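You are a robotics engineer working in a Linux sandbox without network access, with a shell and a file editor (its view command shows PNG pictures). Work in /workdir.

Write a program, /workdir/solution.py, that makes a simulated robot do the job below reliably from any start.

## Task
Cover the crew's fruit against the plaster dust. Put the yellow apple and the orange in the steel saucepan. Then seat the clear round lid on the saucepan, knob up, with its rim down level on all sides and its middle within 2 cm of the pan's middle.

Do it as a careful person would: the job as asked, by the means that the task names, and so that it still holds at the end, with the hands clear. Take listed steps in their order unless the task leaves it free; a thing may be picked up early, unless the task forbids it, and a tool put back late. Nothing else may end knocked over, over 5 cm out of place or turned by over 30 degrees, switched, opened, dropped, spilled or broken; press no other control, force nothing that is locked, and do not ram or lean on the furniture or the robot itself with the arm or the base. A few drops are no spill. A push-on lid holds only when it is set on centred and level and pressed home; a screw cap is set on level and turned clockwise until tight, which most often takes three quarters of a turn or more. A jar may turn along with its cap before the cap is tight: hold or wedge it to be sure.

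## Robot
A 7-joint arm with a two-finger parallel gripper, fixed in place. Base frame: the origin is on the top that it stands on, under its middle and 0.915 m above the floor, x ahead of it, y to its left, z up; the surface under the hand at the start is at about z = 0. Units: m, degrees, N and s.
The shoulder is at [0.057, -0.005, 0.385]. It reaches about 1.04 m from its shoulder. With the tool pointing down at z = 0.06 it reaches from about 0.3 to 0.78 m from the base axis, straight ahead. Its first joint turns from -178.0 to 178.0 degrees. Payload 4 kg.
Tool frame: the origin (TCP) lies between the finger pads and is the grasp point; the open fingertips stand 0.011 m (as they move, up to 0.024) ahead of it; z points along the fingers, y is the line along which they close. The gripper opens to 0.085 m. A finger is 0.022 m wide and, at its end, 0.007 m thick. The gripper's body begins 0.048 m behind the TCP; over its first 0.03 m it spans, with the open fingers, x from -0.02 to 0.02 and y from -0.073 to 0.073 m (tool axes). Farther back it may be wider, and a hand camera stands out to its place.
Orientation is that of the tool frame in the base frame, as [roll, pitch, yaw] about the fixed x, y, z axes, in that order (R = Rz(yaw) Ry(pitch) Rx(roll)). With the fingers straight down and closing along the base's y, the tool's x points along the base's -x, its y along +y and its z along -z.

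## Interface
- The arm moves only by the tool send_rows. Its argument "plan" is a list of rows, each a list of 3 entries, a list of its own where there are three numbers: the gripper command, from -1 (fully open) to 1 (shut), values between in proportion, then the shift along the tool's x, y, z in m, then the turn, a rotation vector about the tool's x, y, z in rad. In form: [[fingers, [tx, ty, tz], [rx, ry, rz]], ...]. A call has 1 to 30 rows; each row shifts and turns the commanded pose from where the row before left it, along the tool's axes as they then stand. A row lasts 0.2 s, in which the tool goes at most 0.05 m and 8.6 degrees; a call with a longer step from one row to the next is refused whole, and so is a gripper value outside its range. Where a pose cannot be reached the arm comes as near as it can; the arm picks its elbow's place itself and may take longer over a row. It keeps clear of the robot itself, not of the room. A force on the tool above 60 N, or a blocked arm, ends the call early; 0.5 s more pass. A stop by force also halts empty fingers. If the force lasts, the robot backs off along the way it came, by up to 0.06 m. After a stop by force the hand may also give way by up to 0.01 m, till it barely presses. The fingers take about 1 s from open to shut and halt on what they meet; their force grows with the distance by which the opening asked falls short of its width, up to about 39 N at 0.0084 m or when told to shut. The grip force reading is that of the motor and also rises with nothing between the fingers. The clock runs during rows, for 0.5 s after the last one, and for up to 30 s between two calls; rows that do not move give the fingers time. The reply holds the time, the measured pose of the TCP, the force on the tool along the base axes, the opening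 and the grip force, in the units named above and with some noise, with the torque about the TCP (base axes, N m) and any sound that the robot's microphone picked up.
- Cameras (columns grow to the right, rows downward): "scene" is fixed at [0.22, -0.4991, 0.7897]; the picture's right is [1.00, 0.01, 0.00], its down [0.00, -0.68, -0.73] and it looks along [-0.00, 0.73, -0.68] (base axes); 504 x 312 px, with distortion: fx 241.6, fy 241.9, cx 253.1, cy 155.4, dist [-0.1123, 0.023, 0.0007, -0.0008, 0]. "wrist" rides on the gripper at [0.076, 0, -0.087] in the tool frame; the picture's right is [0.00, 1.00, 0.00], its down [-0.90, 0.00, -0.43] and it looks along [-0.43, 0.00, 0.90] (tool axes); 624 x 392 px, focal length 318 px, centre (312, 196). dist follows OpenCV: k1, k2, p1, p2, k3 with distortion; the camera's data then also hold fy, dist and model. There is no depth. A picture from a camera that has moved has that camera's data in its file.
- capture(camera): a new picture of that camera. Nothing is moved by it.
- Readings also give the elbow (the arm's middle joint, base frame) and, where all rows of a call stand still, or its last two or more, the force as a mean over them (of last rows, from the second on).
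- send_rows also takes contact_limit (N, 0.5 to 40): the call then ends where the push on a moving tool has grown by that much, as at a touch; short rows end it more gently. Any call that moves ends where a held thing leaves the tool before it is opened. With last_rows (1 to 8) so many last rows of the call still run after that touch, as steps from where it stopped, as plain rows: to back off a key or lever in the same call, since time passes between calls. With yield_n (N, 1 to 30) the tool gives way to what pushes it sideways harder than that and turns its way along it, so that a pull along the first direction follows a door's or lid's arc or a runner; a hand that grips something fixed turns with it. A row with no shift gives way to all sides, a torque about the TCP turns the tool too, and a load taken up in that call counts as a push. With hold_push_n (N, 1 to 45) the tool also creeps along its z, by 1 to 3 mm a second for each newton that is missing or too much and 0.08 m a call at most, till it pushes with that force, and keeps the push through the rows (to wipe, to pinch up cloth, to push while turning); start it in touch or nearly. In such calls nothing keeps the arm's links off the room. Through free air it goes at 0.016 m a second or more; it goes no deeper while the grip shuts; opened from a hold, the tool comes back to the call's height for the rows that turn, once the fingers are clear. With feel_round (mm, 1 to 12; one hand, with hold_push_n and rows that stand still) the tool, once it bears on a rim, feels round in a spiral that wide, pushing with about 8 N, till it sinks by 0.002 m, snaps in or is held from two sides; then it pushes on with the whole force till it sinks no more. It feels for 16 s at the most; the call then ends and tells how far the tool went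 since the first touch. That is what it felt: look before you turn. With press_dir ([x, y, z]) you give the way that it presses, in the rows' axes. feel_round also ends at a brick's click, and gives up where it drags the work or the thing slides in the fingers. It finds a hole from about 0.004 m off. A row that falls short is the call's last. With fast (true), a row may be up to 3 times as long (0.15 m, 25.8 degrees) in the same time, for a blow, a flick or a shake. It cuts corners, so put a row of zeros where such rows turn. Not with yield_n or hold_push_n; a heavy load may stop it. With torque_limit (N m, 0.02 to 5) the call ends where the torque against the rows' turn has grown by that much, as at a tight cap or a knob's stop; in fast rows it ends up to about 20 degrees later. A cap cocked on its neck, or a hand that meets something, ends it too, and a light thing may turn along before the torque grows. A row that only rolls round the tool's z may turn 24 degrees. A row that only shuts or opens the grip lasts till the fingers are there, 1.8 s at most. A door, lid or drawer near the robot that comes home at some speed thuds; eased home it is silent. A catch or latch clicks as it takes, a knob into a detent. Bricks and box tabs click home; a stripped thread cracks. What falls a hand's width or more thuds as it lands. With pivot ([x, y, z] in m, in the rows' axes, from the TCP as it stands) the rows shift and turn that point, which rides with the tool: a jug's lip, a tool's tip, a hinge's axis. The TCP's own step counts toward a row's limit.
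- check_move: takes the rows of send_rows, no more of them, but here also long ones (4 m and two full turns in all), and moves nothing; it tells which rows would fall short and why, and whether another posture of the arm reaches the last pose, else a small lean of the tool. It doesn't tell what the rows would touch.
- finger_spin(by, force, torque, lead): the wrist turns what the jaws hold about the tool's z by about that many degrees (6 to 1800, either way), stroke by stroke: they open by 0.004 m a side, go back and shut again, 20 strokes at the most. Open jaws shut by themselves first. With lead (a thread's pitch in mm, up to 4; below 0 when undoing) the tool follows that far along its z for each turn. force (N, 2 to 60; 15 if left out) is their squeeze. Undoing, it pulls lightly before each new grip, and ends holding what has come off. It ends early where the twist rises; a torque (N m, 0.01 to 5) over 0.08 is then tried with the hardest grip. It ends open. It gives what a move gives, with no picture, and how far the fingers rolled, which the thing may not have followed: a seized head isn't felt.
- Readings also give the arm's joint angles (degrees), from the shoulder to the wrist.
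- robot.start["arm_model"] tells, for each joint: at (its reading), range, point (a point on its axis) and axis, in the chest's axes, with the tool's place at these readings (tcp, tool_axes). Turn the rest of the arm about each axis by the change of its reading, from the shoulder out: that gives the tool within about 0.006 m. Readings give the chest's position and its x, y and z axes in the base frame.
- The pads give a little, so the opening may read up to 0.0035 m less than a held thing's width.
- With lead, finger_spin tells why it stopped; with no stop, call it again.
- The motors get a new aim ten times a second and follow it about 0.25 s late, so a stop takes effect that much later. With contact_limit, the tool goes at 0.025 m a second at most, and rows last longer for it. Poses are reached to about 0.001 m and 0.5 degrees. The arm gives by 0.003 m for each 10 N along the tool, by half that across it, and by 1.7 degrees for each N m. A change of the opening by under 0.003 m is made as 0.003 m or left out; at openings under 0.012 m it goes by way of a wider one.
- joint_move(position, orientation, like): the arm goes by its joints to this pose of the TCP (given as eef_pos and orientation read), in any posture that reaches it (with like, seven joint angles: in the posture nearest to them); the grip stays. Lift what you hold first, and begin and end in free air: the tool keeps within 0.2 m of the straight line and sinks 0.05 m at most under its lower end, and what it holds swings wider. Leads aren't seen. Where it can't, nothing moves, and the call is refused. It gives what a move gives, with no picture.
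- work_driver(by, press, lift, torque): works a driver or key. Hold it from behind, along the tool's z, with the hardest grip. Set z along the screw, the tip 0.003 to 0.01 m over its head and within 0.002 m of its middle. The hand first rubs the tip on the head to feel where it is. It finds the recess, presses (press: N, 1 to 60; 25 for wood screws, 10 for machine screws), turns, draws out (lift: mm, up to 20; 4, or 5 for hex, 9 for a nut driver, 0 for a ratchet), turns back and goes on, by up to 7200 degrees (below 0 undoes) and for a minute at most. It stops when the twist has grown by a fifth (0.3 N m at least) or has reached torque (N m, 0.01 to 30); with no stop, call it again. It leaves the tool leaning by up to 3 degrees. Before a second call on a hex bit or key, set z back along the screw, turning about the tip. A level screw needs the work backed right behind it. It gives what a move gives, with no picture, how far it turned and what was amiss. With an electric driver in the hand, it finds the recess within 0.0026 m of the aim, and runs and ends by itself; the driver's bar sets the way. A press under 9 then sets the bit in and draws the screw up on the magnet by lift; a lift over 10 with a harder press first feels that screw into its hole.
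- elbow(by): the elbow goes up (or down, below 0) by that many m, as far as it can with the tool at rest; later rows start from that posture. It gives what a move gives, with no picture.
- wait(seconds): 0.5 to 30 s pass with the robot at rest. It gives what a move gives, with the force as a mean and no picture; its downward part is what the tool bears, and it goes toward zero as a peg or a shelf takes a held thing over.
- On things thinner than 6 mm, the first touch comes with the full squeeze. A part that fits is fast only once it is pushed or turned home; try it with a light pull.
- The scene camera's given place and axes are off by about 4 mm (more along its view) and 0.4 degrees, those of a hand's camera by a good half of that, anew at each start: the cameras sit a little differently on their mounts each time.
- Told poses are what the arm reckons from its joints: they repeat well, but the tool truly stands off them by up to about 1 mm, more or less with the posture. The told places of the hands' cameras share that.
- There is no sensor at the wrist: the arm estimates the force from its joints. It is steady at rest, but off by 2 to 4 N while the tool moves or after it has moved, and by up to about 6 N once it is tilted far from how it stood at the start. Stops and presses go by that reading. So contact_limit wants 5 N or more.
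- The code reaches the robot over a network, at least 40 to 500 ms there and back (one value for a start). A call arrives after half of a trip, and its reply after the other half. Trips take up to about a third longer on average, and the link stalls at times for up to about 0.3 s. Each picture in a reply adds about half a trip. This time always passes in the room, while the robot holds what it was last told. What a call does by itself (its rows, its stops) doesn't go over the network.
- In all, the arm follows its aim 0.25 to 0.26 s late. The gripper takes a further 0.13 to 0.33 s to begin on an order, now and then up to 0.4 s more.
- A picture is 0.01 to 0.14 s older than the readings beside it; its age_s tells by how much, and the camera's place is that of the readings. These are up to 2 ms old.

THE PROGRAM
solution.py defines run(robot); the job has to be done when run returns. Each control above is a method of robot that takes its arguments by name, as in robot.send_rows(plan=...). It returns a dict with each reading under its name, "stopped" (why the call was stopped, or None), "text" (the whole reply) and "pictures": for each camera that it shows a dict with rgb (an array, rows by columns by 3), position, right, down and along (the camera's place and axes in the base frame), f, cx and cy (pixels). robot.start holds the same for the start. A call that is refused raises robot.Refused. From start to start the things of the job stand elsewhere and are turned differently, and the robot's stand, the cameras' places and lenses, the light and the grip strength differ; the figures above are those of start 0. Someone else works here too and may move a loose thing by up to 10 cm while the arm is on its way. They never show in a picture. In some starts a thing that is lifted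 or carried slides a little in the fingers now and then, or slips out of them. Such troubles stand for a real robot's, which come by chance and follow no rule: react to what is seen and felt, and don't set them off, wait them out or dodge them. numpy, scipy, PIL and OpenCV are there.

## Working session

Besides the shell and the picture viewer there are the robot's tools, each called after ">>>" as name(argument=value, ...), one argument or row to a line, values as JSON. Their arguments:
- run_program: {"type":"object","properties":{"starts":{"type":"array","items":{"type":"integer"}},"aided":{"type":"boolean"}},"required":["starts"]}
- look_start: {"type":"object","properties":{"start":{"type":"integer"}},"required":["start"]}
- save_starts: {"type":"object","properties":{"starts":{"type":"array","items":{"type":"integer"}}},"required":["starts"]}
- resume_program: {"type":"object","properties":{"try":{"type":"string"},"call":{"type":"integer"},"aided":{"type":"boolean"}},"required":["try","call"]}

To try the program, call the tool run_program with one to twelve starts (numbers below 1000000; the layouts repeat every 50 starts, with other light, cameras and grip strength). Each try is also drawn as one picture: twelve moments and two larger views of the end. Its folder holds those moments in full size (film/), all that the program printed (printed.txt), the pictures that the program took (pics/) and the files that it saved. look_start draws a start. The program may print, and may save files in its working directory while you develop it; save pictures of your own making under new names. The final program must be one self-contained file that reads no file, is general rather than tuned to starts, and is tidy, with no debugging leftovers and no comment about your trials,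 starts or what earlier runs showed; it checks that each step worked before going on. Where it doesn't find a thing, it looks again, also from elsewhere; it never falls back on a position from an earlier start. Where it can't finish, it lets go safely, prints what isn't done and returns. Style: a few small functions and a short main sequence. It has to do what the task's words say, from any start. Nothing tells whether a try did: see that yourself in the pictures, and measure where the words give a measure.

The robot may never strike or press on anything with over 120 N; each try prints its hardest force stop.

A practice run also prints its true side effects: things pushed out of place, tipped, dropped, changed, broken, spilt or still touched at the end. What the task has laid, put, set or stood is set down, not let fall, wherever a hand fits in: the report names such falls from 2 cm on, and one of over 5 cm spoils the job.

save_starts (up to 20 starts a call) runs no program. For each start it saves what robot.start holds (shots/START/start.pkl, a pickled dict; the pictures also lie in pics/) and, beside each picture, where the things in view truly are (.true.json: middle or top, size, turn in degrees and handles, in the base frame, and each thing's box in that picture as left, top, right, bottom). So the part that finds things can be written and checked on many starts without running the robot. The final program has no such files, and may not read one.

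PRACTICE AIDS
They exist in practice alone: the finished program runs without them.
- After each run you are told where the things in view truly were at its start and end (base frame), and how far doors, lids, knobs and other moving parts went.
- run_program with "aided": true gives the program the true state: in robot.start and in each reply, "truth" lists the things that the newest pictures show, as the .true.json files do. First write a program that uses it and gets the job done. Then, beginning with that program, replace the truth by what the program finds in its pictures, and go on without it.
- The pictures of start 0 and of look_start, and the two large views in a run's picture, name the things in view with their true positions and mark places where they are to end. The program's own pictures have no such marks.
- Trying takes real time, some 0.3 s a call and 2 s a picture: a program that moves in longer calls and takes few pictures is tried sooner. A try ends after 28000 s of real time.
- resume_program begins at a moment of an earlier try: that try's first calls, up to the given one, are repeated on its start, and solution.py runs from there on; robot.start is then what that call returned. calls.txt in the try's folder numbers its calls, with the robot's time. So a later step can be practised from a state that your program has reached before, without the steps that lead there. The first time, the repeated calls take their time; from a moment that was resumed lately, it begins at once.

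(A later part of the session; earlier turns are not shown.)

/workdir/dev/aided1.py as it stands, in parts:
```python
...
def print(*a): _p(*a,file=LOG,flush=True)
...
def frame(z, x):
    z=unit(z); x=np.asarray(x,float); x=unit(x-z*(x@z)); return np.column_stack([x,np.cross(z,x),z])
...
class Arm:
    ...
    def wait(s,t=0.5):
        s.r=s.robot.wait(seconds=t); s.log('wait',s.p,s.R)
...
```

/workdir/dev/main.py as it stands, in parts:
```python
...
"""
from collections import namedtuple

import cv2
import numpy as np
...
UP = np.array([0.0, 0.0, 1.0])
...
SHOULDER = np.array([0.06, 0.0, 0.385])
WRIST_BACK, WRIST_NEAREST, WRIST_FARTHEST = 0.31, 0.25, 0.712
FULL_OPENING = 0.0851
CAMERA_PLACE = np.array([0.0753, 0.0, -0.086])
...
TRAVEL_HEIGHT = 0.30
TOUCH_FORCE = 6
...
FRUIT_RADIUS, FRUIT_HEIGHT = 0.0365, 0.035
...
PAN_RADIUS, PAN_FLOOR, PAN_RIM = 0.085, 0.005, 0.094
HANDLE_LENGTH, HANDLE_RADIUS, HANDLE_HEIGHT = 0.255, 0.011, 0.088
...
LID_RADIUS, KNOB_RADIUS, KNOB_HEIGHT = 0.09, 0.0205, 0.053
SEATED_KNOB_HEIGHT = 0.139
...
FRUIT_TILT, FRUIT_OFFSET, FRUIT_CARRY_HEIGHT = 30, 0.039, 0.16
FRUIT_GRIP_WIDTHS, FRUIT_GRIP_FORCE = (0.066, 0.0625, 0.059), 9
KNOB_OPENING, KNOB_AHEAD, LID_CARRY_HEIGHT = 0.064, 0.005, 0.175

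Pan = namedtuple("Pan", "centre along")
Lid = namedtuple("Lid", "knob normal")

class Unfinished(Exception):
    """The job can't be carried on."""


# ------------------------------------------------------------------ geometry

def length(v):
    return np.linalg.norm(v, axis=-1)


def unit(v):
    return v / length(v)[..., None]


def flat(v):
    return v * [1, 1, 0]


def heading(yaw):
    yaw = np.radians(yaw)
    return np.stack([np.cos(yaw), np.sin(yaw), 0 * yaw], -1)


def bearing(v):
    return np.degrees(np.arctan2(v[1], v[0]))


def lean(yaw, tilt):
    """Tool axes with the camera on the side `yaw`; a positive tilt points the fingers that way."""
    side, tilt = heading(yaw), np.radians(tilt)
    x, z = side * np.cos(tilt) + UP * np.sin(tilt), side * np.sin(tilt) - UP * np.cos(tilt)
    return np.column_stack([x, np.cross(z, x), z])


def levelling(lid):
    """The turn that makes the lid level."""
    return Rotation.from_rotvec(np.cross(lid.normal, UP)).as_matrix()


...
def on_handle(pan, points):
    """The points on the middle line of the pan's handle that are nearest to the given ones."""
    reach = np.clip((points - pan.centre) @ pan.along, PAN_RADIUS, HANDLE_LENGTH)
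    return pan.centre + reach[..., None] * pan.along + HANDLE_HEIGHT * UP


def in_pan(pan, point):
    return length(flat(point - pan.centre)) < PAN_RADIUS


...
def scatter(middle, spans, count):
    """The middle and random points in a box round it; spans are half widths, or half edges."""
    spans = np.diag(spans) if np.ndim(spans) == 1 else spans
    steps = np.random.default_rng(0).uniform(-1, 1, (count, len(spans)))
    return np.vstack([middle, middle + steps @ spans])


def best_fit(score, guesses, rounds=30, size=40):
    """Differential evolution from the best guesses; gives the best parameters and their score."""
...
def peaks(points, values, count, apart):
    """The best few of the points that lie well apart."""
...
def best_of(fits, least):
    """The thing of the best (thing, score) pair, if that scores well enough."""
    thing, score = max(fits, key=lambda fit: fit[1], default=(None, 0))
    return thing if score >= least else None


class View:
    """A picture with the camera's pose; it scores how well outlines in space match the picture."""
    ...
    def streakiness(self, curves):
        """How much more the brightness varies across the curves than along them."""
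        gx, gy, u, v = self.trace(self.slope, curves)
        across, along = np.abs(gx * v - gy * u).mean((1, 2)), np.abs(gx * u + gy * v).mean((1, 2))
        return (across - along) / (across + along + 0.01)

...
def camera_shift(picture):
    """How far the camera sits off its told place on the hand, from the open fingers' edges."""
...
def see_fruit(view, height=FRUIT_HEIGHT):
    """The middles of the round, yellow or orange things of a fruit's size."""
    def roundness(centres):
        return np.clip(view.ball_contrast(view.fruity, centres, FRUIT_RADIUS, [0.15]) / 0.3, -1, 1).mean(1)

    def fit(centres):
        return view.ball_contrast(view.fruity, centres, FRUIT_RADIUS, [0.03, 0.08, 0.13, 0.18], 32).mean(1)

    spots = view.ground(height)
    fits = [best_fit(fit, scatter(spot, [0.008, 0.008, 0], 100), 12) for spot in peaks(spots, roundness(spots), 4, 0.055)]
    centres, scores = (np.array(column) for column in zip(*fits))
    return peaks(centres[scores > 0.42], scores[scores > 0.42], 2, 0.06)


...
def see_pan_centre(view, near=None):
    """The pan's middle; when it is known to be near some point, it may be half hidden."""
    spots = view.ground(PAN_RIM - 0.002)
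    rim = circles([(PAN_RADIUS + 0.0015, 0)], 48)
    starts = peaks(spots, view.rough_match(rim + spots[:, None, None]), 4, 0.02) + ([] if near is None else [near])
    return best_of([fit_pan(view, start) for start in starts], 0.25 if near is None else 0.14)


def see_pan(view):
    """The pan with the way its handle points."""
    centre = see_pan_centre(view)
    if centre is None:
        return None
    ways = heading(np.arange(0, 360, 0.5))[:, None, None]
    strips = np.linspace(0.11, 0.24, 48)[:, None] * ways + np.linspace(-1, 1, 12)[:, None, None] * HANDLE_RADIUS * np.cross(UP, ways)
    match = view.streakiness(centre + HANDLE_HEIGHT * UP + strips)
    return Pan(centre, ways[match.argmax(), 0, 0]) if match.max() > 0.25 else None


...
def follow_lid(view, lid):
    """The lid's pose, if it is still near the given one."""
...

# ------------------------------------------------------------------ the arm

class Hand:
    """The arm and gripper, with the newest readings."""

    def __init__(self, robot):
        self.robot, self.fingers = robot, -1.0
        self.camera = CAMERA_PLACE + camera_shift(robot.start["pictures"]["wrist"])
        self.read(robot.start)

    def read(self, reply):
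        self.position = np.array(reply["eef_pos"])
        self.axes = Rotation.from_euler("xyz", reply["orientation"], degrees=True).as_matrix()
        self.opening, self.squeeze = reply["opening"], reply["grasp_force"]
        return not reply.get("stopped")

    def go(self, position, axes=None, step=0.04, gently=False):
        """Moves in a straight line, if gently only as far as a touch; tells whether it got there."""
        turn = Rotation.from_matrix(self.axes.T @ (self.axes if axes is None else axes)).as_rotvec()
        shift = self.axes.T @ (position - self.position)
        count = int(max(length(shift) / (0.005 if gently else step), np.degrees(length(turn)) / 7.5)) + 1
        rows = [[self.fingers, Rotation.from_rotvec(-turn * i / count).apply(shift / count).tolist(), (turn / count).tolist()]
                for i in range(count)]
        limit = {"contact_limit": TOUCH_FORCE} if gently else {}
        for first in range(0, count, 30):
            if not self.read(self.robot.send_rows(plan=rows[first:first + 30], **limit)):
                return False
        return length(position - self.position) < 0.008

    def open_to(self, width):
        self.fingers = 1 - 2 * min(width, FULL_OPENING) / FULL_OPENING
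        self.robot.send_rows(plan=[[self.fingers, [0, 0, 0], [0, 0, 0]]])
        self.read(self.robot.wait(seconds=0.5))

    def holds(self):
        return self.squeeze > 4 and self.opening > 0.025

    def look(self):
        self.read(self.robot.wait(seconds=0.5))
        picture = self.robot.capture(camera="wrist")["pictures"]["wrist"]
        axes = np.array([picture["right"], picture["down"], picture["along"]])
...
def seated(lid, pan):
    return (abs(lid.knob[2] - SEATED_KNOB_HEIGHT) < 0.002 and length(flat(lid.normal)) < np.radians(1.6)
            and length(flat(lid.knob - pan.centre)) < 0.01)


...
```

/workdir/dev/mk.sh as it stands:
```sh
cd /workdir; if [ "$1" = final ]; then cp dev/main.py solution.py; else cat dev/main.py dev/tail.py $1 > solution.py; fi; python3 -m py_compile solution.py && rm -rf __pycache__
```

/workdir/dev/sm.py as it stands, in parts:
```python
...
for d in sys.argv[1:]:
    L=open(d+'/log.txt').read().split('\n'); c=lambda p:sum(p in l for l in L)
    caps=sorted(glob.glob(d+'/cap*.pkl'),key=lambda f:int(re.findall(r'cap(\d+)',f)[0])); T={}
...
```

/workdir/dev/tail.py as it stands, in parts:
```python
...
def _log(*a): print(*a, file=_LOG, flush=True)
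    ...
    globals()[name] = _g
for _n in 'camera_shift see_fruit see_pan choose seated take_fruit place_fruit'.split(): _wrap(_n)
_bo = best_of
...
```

View /workdir/dev/v.png

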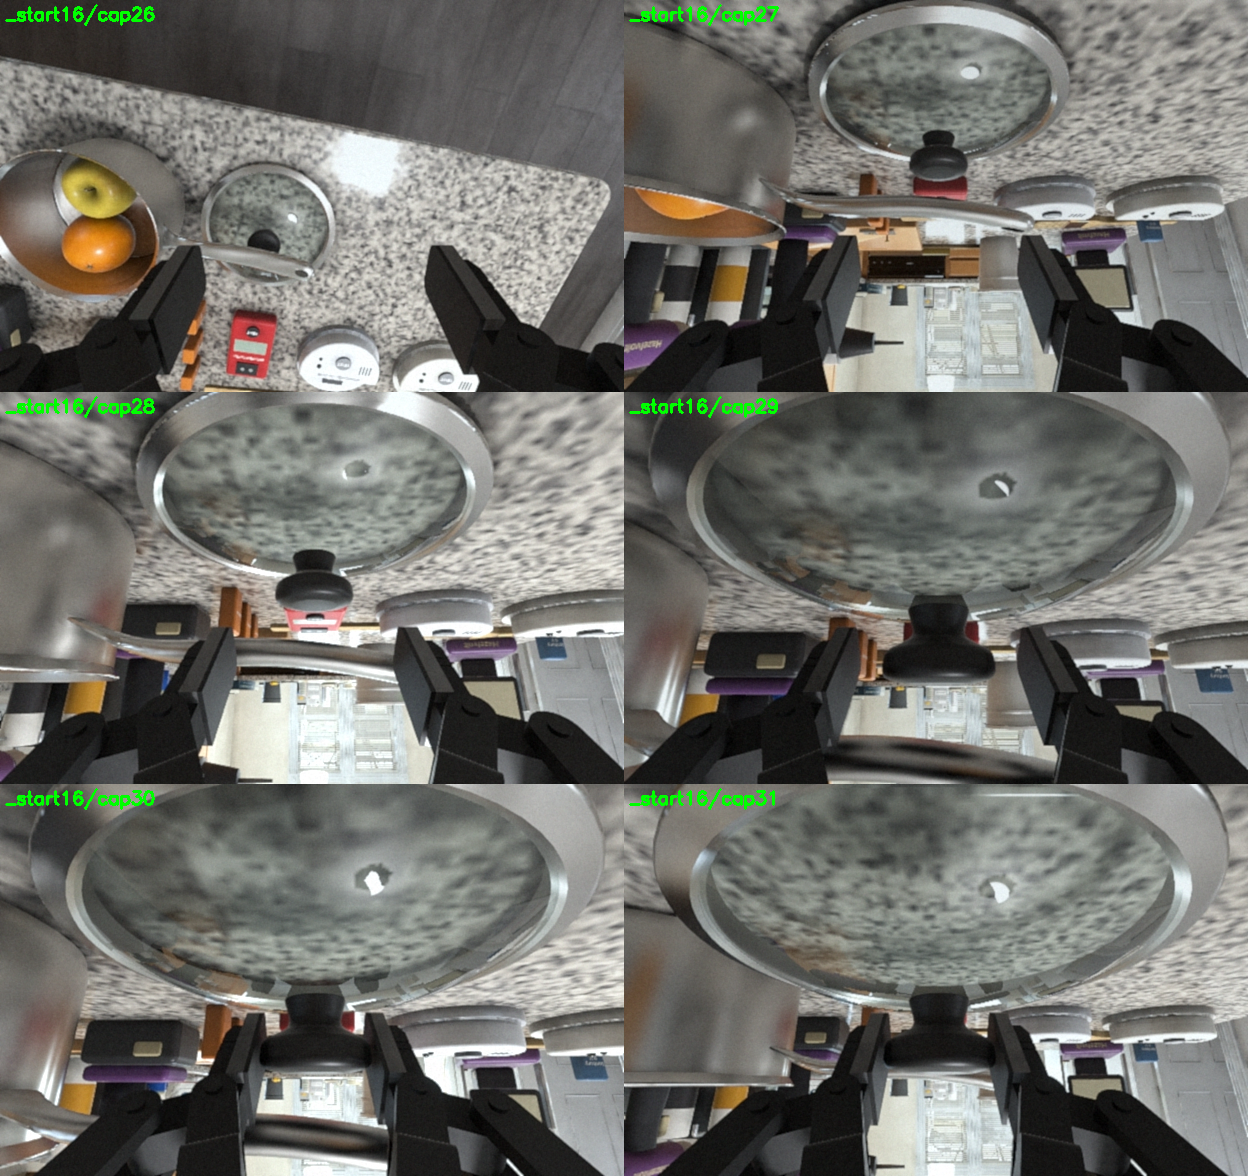

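```bash
cd /workdir && cp dev/main.py dev/main_v1.py && python3 - <<'E'
s=open('dev/main.py').read()
head=s[:s.index('# ------------------------------------------------------------------ the arm')]
head=head.replace('from collections import namedtuple\n','from collections import namedtuple\nfrom contextlib import contextmanager\n')
head=head.replace('''KNOB_OPENING, KNOB_AHEAD, LID_CARRY_HEIGHT = 0.064, 0.005, 0.175
''','''KNOB_OPENING, KNOB_AHEAD, LID_CARRY_HEIGHT = 0.064, 0.005, 0.175
# The lid's way out from under the pan's handle: (knob beside the handle, knob's height, lid's tilt).
LID_WAY_OUT = [(0.036, 0.071, 5), (0.052, 0.1, 9), (0.103, 0.125, 9), (0.11, LID_CARRY_HEIGHT, 0)]
''')
head=head.replace('''    """The job can't be carried on."""
''','''    """The job can't be carried on."""


class Setback(Exception):
    """A step did not work, but can be tried again."""


def require(condition, problem):
    if not condition:
        raise Setback(problem)
''')
head=head.replace('''def levelling(lid):
    """The turn that makes the lid level."""
    return Rotation.from_rotvec(np.cross(lid.normal, UP)).as_matrix()
''','''def swing(start, end):
    """The turn that takes one direction to another that is not far from it."""
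    return Rotation.from_rotvec(np.cross(start, end)).as_matrix()
''')
tail='''# ------------------------------------------------------------------ the arm

class Hand:
    """The arm and gripper, with the newest readings."""

    def __init__(self, robot):
        self.robot, self.fingers = robot, -1.0
        self.camera = CAMERA_PLACE + camera_shift(robot.start["pictures"]["wrist"])
        self.read(robot.start)
        self.note_rest()

    def read(self, reply):
        self.position = np.array(reply["eef_pos"])
        self.axes = Rotation.from_euler("xyz", reply["orientation"], degrees=True).as_matrix()
        self.opening, self.squeeze = reply["opening"], reply["grasp_force"]
        return not reply.get("stopped")

    def go(self, position, axes=None, step=0.04, gently=False):
        """Moves in a straight line, if gently only as far as a touch; tells whether it got there."""
        turn = Rotation.from_matrix(self.axes.T @ (self.axes if axes is None else axes)).as_rotvec()
        shift = self.axes.T @ (position - self.position)
        count = int(max(length(shift) / (0.005 if gently else step), np.degrees(length(turn)) / 7.5)) + 1
        shift, turn = shift / count, turn / count
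        rows = [[self.fingers, Rotation.from_rotvec(-i * turn).apply(shift).tolist(), turn.tolist()]
                for i in range(count)]
        limit = {"contact_limit": TOUCH_FORCE} if gently else {}
        for first in range(0, count, 30):
            if not self.read(self.robot.send_rows(plan=rows[first:first + 30], **limit)):
                return False
        return length(position - self.position) < 0.008

    def rise(self, height):
        if self.position[2] < height - 0.005:
            self.go(flat(self.position) + height * UP, step=0.03)

    def open_to(self, width):
        self.fingers = 1 - 2 * min(width, FULL_OPENING) / FULL_OPENING
        self.robot.send_rows(plan=[[self.fingers, [0, 0, 0], [0, 0, 0]]])
        self.read(self.robot.wait(seconds=0.5))

    def holds(self):
        return self.squeeze > 4 and self.opening > 0.025

    def look(self):
        self.read(self.robot.wait(seconds=0.5))
        picture = self.robot.capture(camera="wrist")["pictures"]["wrist"]
        axes = np.array([picture["right"], picture["down"], picture["along"]])
        return View(picture, self.position + self.axes @ self.camera, axes)

    def look_from(self, position, yaw, tilt):
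        """Takes the empty hand to a high pose, elbow up, and looks; None if it is out of reach."""
        self.rise(TRAVEL_HEIGHT)
        way = bearing(position - SHOULDER)
        posture = [way, 20, 0, 90, 0, 40, (yaw - way + 180) % 360 - 180]
        orientation = Rotation.from_matrix(lean(yaw, tilt)).as_euler("xyz", degrees=True)
        try:
            self.read(self.robot.joint_move(position=position.tolist(), orientation=orientation.tolist(), like=posture))
        except self.robot.Refused:
            return None
        return self.look()

    def withdraw(self):
        """Opens a little and backs away along the fingers."""
        self.open_to(max(KNOB_OPENING, self.opening + 0.009))
        self.go(self.position - 0.11 * self.axes[:, 2], step=0.02)
        self.open_to(FULL_OPENING)

    def note_rest(self, axes=None):
        """Notes that what is held can be set down below here, with the hand turned to these axes."""
        self.rest = self.position, self.axes if axes is None else axes

    def let_go(self):
        """Sets down whatever is still held, at the place noted for it, and backs away."""
        if self.holds():
            position, axes = self.rest
            if length(position - self.position) > 0.01:
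                self.rise(position[2])
                self.go(position, axes)
            self.go(flat(position) + (FRUIT_HEIGHT - 0.01) * UP, axes, gently=True)
        if self.position[2] < TRAVEL_HEIGHT - 0.08:
            self.withdraw()


@contextmanager
def attempt(hand):
    """Runs steps that may meet with a setback; the hand then lets go, ready for another try."""
    try:
        yield
    except Setback as setback:
        print(f"Setback: {setback}.")
        hand.let_go()


def reachable(position, axes):
    return WRIST_NEAREST < length(position - WRIST_BACK * axes[:, 2] - SHOULDER) < WRIST_FARTHEST


def hand_outline(opening):
    """Points on the fingers, the gripper's body and the camera, in the tool's frame."""
    half = opening / 2
    slabs = [(z, 0.011, half, half + 0.007 + 0.35 * max(0, -z - 0.005)) for z in np.arange(0.012, -0.048, -0.006)]
    slabs += [(z, 0.02, 0, half + 0.03) for z in (-0.048, -0.078)] + [(-0.1, 0.04, 0, 0.06), (-0.14, 0.04, 0, 0.045)]
    gripper = [(x, side * y, z) for z, deep, inner, outer in slabs
               for x in (-deep, 0, deep) for y in np.linspace(inner, outer, 4) for side in (-1, 1)]
    camera = [CAMERA_PLACE + (x, y, z) for x in (-0.02, 0.025) for y in (-0.025, 0.025) for z in (-0.02, 0.01)]
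    return np.vstack([gripper, camera])


def clearance(points, pan, fruit):
    """The least distance of the points from the counter, the pan, its handle and the given fruit."""
    wall = np.hypot(length(flat(points - pan.centre)) - PAN_RADIUS, np.maximum(points[:, 2] - PAN_RIM, 0)) - 0.002
    handle = length(points - on_handle(pan, points)) - HANDLE_RADIUS
    return np.min([points[:, 2], wall, handle] + [length(points - centre) - FRUIT_RADIUS for centre in fruit])


def choose(poses, opening, pan, fruit=()):
    """The first pose within reach that leaves the hand room, or else the one with the most room."""
    outline = hand_outline(opening)
    pose = best_of([((position, axes), min(clearance(position + outline @ axes.T, pan, fruit), 0.003))
                    for position, axes in poses if reachable(position, axes)], -0.003)
    require(pose, "there is no room for the hand within its reach")
    return pose


def search(hand, see, what, way, first=(), far=False):
    """Looks from the first poses, then over the counter to both sides of `way`, till `see` finds it."""
    stations = [(0.44, 0.40, 25), (0.6, 0.36, 42)][::-1 if far else 1]
    sweep = [(flat(SHOULDER) + reach * heading(way + aside) + height * UP, way + aside, tilt)
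             for aside in (0, -22, 22, -45, 45, -70, 70) for reach, height, tilt in stations]
    for pose in list(first) + sweep:
        view = hand.look_from(*pose)
        found = view and see(view)
        if found:
            return found
    raise Unfinished(f"{what} is nowhere to be seen")


# ------------------------------------------------------------------ the pan

def survey_pan(hand, near):
    """The pan and the fruit in it, seen from straight above."""
    def see(view):
        pan = see_pan(view)
        return pan and (pan, view)

    for _ in range(4):
        way = bearing(near - SHOULDER)
        yaws = sorted((way + 90, way - 90), key=lambda yaw: hand.axes[:, 0] @ heading(yaw) < -0.5)
        above = [(flat(near) - 0.03 * heading(yaw) + TRAVEL_HEIGHT * UP, yaw, 25) for yaw in yaws]
        pan, view = search(hand, see, "the saucepan", way, above)
        if length(flat(view.position - pan.centre)) < 0.03:
            return pan, [centre for centre in see_fruit(view, FRUIT_HEIGHT + PAN_FLOOR) if in_pan(pan, centre)]
        near = pan.centre
    raise Unfinished("the saucepan can't be seen from above")


def hover(pan, carry_over):
    """Carries a thing over the pan, anew if the pan is then seen elsewhere; gives the pan as seen."""
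    for _ in range(3):
        centre = see_pan_centre(carry_over(pan), pan.centre)
        require(centre is not None, "the saucepan is not seen below the hand")
        moved, pan = length(centre - pan.centre), pan._replace(centre=centre)
        if moved < 0.008:
            return pan
    raise Setback("the saucepan is not seen in the same place twice")


# ------------------------------------------------------------------ the fruit

def loose_fruit(hand, pan):
    """The fruit outside the pan, the nearest first."""
    def see(view):
        return sorted((centre for centre in see_fruit(view) if not in_pan(pan, centre)), key=length)
    return search(hand, see, "a fruit", bearing(pan.centre - SHOULDER), far=True)


def take_fruit(hand, pan, centre, others):
    """Closes in on a fruit, looking again on the way, grips it lightly and lifts it."""
    way = bearing(centre - (pan.centre if in_pan(pan, centre) else SHOULDER))
    poses = [(centre, lean(way + aside, tilt)) for aside in sorted(range(-120, 121, 15), key=abs)
             for tilt in [*range(FRUIT_TILT, 66, 2), 20, 10]]
    _, axes = choose(poses, FULL_OPENING, pan, others)
    if in_pan(pan, centre) or hand.axes[:, 0] @ axes[:, 0] < 0.5:
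        hand.look_from(flat(centre - 0.12 * axes[:, 2]) + TRAVEL_HEIGHT * UP, bearing(axes[:, 0]), 20)
    for gap, slack in ((0.13, 0.02), (0.06, 0.008), (0, 0.008)):
        require(hand.go(centre - gap * axes[:, 2], axes, gently=gap == 0), "the hand did not get to the fruit")
        seen = [near for near in see_fruit(hand.look(), centre[2]) if length(near - centre) < slack]
        require(seen, "the fruit is not where it was")
        centre = seen[0]
    for width in FRUIT_GRIP_WIDTHS:
        hand.open_to(width)
        if hand.squeeze >= FRUIT_GRIP_FORCE:
            break
    hand.note_rest()
    require(hand.squeeze >= FRUIT_GRIP_FORCE, "the fingers missed the fruit")
    hand.rise(FRUIT_CARRY_HEIGHT)
    hand.note_rest()
    require(hand.holds(), "the fruit slipped out")


def fruit_pose(pan, inside):
    """Where a fruit is set down: at the wall, across from the other, the hand leaning in from the middle."""
    way = bearing(pan.centre - inside[0]) if inside else bearing(pan.centre - SHOULDER) + 90
    floor = pan.centre + (PAN_FLOOR + FRUIT_HEIGHT) * UP
    poses = [(floor + FRUIT_OFFSET * heading(way + aside), lean(way + aside, tilt))
             for aside in (0, 10, -10, 20, -20) for tilt in (FRUIT_TILT, 25, 20)]
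    return choose(poses, 2 * FRUIT_RADIUS + 0.006, pan, inside)


def place_fruit(hand, pan, inside):
    """Carries the held fruit over the pan and sets it down on its floor."""
    def carry_over(pan):
        hand.go(pan.centre - 0.025 * unit(flat(axes[:, 0])) + FRUIT_CARRY_HEIGHT * UP, axes)
        require(hand.holds(), "the fruit slipped out")
        return hand.look()

    spot, axes = fruit_pose(pan, inside)
    spot = spot + hover(pan, carry_over).centre - pan.centre
    require(hand.go(flat(spot) + (FRUIT_CARRY_HEIGHT - 0.01) * UP, axes), "the hand did not get over the saucepan")
    hand.go(spot - 0.008 * UP, axes, gently=True)
    require(hand.position[2] < spot[2] + 0.02, "the fruit did not come down on the saucepan's floor")
    hand.withdraw()


def fill_pan(hand, pan):
    """Brings both fruit into the pan, and gives the pan as last seen."""
    for _ in range(10):
        pan, inside = survey_pan(hand, pan.centre)
        if len(inside) >= 2:
            return pan
        with attempt(hand):
            in_the_way = inside and length(flat(inside[0] - pan.centre)) < 2 * FRUIT_RADIUS - FRUIT_OFFSET - 0.003
            fruit, inside = (inside, []) if in_the_way else (loose_fruit(hand, pan), inside)
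            take_fruit(hand, pan, fruit[0], fruit[1:])
            place_fruit(hand, pan, inside)
    raise Unfinished("the fruit could not be brought into the saucepan")


# ------------------------------------------------------------------ the lid

def find_lid(hand, pan, near):
    """The lid, looked for first from either side of where it should be."""
    way = bearing(near - SHOULDER)
    first = [(flat(near) + 0.02 * heading(way + side) + TRAVEL_HEIGHT * UP, way + side, 5) for side in (90, -90)]
    return search(hand, see_lid, "the lid", bearing(pan.centre - SHOULDER), first)


def take_lid(hand, pan, lid):
    """Closes in on the knob, leaning away from the pan's handle, and grips it; gives the lid as last seen."""
    way = bearing(lid.knob - SHOULDER)
    yaws = [way + side * aside for aside in (90, 105, 75, 120, 135) for side in (1, -1)]
    leans = [swing(UP, lid.normal) @ lean(yaw, -tilt) for tilt in (28, 34, 40, 46) for yaw in yaws]
    _, axes = choose([(lid.knob - KNOB_AHEAD * axes[:, 2], axes) for axes in leans], KNOB_OPENING, pan)
    if hand.axes[:, 1] @ axes[:, 1] < 0.5:
        hand.look_from(flat(lid.knob - 0.12 * axes[:, 2]) + TRAVEL_HEIGHT * UP, bearing(axes[:, 0]), 0)
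    hand.open_to(KNOB_OPENING)
    for gap, slack in ((0.12, 0.02), (0.06, 0.008), (KNOB_AHEAD, 0.006)):
        arrived = hand.go(lid.knob - gap * axes[:, 2], axes, gently=gap == KNOB_AHEAD)
        require(arrived, "the hand did not get to the lid")
        seen = follow_lid(hand.look(), lid)
        require(seen and length(seen.knob - lid.knob) < slack, "the lid is not where it was")
        lid = seen
    hand.open_to(0)
    require(hand.holds(), "the fingers missed the knob")
    return lid


def move_lid(hand, lid, knob, normal=UP, **how):
    """Moves the held lid to a pose and looks how it sits in the fingers; gives the lid and the view."""
    turn = swing(lid.normal, normal) if length(lid.normal - normal) > np.radians(1) else np.eye(3)
    arm, local_normal = hand.axes.T @ (lid.knob - hand.position), hand.axes.T @ lid.normal
    hand.go(knob - turn @ hand.axes @ arm, turn @ hand.axes, **how)
    view = hand.look()
    require(hand.holds(), "the lid slipped out")
    expected = Lid(hand.position + hand.axes @ arm, hand.axes @ local_normal)
    return follow_lid(view, expected) or expected, view


def way_up(pan, lid, side):
    """The lid's poses up to carrying height: straight up, or first out from under the pan's handle."""
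    handle = on_handle(pan, lid.knob)
    aside = flat(lid.knob - handle)
    if length(aside) > LID_RADIUS + 0.018 or (handle - lid.knob) @ lid.normal < -0.03:
        return [Lid(flat(lid.knob) + max(LID_CARRY_HEIGHT, lid.knob[2] + 0.02) * UP, UP)]
    away = unit(aside + 0.01 * side)
    poses = [Lid(lid.knob + 0.005 * UP + 0.003 * away, lid.normal)]
    for beside, height, tilt in LID_WAY_OUT:
        knob = flat(handle) + max(beside, length(aside)) * away + max(height, lid.knob[2] + 0.018) * UP
        poses.append(Lid(knob, unit(UP - np.radians(tilt) * away)))
    return poses


def lift_lid(hand, pan, lid):
    """Lifts the gripped lid clear, watching that the knob stays well between the fingers."""
    level_axes = swing(lid.normal, UP) @ hand.axes
    for pose in way_up(pan, lid, unit(flat(hand.axes[:, 0]))):
        lid, _ = move_lid(hand, lid, *pose, step=0.02)
        hand.note_rest(level_axes)
        require((lid.knob - hand.position) @ hand.axes[:, 2] < KNOB_AHEAD + 0.008, "the knob slid in the fingers")
        require(length(lid.knob - pose.knob) < 0.02, "the lid is held back")
    return lid


def centre_lid(hand, pan, lid):
    """Brings the held lid just over the rim, centred on the pan as seen through the glass; gives both."""
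    def carry_over(pan):
        nonlocal lid
        lid, view = move_lid(hand, lid, pan.centre + LID_CARRY_HEIGHT * UP, step=0.03)
        return view

    pan = hover(pan, carry_over)
    for _ in range(4):
        lid, _ = move_lid(hand, lid, pan.centre + (SEATED_KNOB_HEIGHT + 0.018) * UP)
        if length(flat(lid.knob - pan.centre)) < 0.0025 and length(flat(lid.normal)) < np.radians(2.5):
            return pan, lid
    raise Setback("the lid does not stay centred and level")


def seat_lid(hand, pan, lid):
    """Lowers the centred lid till it bears on the rim, lets go, and checks how it lies."""
    seat = pan.centre + SEATED_KNOB_HEIGHT * UP
    lid, _ = move_lid(hand, lid, seat - 0.007 * UP, gently=True)
    require(-0.005 < lid.knob[2] - seat[2] < 0.012, "the lid did not come down on the rim")
    lid, _ = move_lid(hand, lid, seat - 0.0015 * UP)
    hand.withdraw()
    lid = follow_lid(hand.look(), lid)
    require(lid and length(flat(lid.knob - seat)) < 0.01, "the lid is not in the middle of the saucepan")
    require(abs(lid.knob[2] - seat[2]) < 0.002 and length(flat(lid.normal)) < np.radians(1.6), "the lid is not level")


def cover_pan(hand, pan):
    """Brings the lid onto the pan, till it is seen to be seated."""
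    near = pan.centre + HANDLE_LENGTH * pan.along
    for _ in range(12):
        with attempt(hand):
            lid = take_lid(hand, pan, find_lid(hand, pan, near))
            lid = lift_lid(hand, pan, lid)
            pan, lid = centre_lid(hand, pan, lid)
            seat_lid(hand, pan, lid)
            return
        near = hand.position + 0.11 * hand.axes[:, 2]
        pan, _ = survey_pan(hand, pan.centre)
    raise Unfinished("the lid could not be seated")


def run(robot):
    hand = Hand(robot)
    undone = "the fruit are not both in the saucepan, and the lid is not on it"
    try:
        pan = search(hand, see_pan, "the saucepan", way=0)
        pan = fill_pan(hand, pan)
        undone = "the lid is not seated on the saucepan"
        cover_pan(hand, pan)
        print("Done: the apple and the orange are in the saucepan, and the lid is seated on it.")
    except (Unfinished, robot.Refused) as reason:
        hand.let_go()
        print(f"Not done: {undone} ({reason}).")
    hand.rise(TRAVEL_HEIGHT)
'''
open('dev/main.py','w').write(head+tail)
t=open('dev/tail.py').read()
t=t.replace("'camera_shift see_fruit see_pan choose seated take_fruit place_fruit'","'camera_shift see_fruit see_pan choose'")
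t+='''_print = print
def require(condition, problem):
    if not condition: _log('SETBACK', problem); raise Setback(problem)
'''
open('dev/tail.py','w').write(t)
E
awk 'length>120{print FILENAME": "FNR": "length}' dev/main.py; bash dev/mk.sh; wc -l dev/main.py
```

```text
dev/main.py: 248: 122
dev/main.py: 275: 133
682 dev/main.py
```

```bash
cd /workdir && python3 - <<'E'
s=open('dev/main.py').read()
s=s.replace('''    fits = [best_fit(fit, scatter(spot, [0.008, 0.008, 0], 100), 12) for spot in peaks(spots, roundness(spots), 4, 0.055)]
''','''    starts = peaks(spots, roundness(spots), 4, 0.055)
    fits = [best_fit(fit, scatter(start, [0.008, 0.008, 0], 100), 12) for start in starts]
''')
s=s.replace('''    strips = np.linspace(0.11, 0.24, 48)[:, None] * ways + np.linspace(-1, 1, 12)[:, None, None] * HANDLE_RADIUS * np.cross(UP, ways)
    match = view.streakiness(centre + HANDLE_HEIGHT * UP + strips)
''','''    out, across = np.linspace(0.11, 0.24, 48)[:, None], np.linspace(-HANDLE_RADIUS, HANDLE_RADIUS, 12)[:, None, None]
    match = view.streakiness(centre + HANDLE_HEIGHT * UP + out * ways + across * np.cross(UP, ways))
''')
s=s.replace('''        """Sets down whatever is still held, at the place noted for it, and backs away."""
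        if self.holds():''','''        """Sets down whatever is still held, at the place noted for it, and gets the fingers clear."""
        held = self.holds()
        if held:''')
s=s.replace('''        if self.position[2] < TRAVEL_HEIGHT - 0.08:
            self.withdraw()
''','''        if held or self.position[2] < PAN_RIM + 0.02:
            self.withdraw()
        else:
            self.open_to(FULL_OPENING)
''')
s=s.replace("        near = hand.position + 0.11 * hand.axes[:, 2]\n","        near = hand.position + 0.08 * hand.axes[:, 2]\n")
open('dev/main.py','w').write(s)
import glob,re
for d in sorted(glob.glob('runs/01[12]_*')):
    L=open(d+'/log.txt').read().split('\n'); out=[]; who=''
    for l in L:
        if ' send ' in l or ' join ' in l: who=l.split()[1][:5]+l.split()[5][:5]
        if 'see_pan_centre' in l and who[:5] in('place','seat_'):
            m=re.search(r'(\[.*?\]|None) (\[.*\])',l); sc=eval(m.group(2)); c=m.group(1)
            e=[float(v) for v in c.strip('[]').split()] if c!='None' else [9,9]
            out.append('%s %.2f/%.2f e%.1f'%(who,sc[0],max([v for v in sc if v<sc[0]-.011] or [0]),1000*((e[0]-.4)**2+e[1]**2)**.5))
    print(d[5:],' | '.join(out))
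E
bash dev/mk.sh
```

```text
011_start1 place0.159 0.26/0.08 e0.6 | place0.158 0.24/0.09 e0.9 | seat_0.181 0.24/0.12 e1.1 | seat_0.161 0.17/0.12 e0.7
011_start13 place0.160 0.25/0.08 e0.4 | place0.160 0.23/0.11 e1.2 | seat_0.180 0.25/0.19 e0.5 | seat_0.162 0.17/0.11 e0.3
011_start2 place0.160 0.27/0.06 e1.0 | place0.155 0.26/0.08 e1.0 | seat_0.181 0.24/0.12 e1.7 | seat_0.162 0.16/0.10 e1.4
011_start20 place0.160 0.21/0.08 e0.6 | place0.158 0.22/0.06 e1.4 | seat_0.181 0.20/0.10 e1.9 | seat_0.163 0.14/0.10 e1.4
011_start5 place0.162 0.26/0.09 e0.9 | place0.156 0.28/0.09 e1.7
011_start7 place0.154 0.23/0.08 e0.6 | place0.160 0.23/0.07 e0.2 | seat_0.180 0.20/0.11 e0.1 | seat_0.163 0.14/0.10 e1.0
012_start0 place0.159 0.28/0.08 e1.1 | place0.158 0.27/0.10 e1.2 | seat_0.180 0.25/0.13 e0.6 | seat_0.162 0.18/0.12 e1.0
012_start10 place0.160 0.29/0.08 e0.1 | place0.159 0.28/0.08 e0.8 | seat_0.180 0.27/0.13 e0.0 | seat_0.162 0.18/0.16 e0.3
012_start11 place0.160 0.25/0.08 e1.1 | place0.161 0.25/0.07 e0.4 | seat_0.180 0.24/0.12 e2.0 | seat_0.163 0.19/0.10 e2.1
012_start14 place0.159 0.27/0.08 e0.3 | place0.157 0.25/0.07 e0.6 | seat_0.181 0.23/0.10 e0.4 | seat_0.162 0.18/0.11 e0.7
012_start15 place0.160 0.28/0.09 e1.0 | place0.161 0.25/0.08 e1.7 | seat_0.181 0.26/0.12 e0.9 | seat_0.161 0.17/0.12 e1.3
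012_start16 place0.159 0.24/0.08 e0.9 | place0.160 0.25/0.09 e0.4 | seat_0.183 0.22/0.14 e2.9 | seat_0.169 0.18/0.13 e2.7
012_start3 place0.161 0.23/0.09 e1.6 | place0.159 0.20/0.07 e2.1 | seat_0.180 0.20/0.12 e0.9 | seat_0.163 0.16/0.10 e0.5
012_start4 place0.159 0.27/0.08 e0.4 | place0.157 0.27/0.08 e0.7 | seat_0.180 0.25/0.13 e1.1 | seat_0.161 0.18/0.11 e0.9
012_start5 place0.160 0.28/0.09 e0.9 | place0.159 0.28/0.08 e1.2 | seat_0.180 0.24/0.13 e2.4 | seat_0.169 0.18/0.14 e1.9
012_start6 place0.161 0.28/0.09 e1.2 | place0.160 0.28/0.08 e0.1 | seat_0.186 0.23/0.14 e1.1 | seat_0.167 0.19/0.12 e1.1
012_start8 place0.16] 0.26/0.07 e0.5 | place0.161 0.23/0.08 e0.8 | seat_0.180 0.23/0.12 e0.7 | seat_0.162 0.17/0.10 e0.1
012_start9 place0.159 0.26/0.09 e0.9 | place0.153 0.25/0.08 e0.7 | seat_0.181 0.27/0.11 e0.8 | seat_0.162 0.18/0.14 e0.9
```

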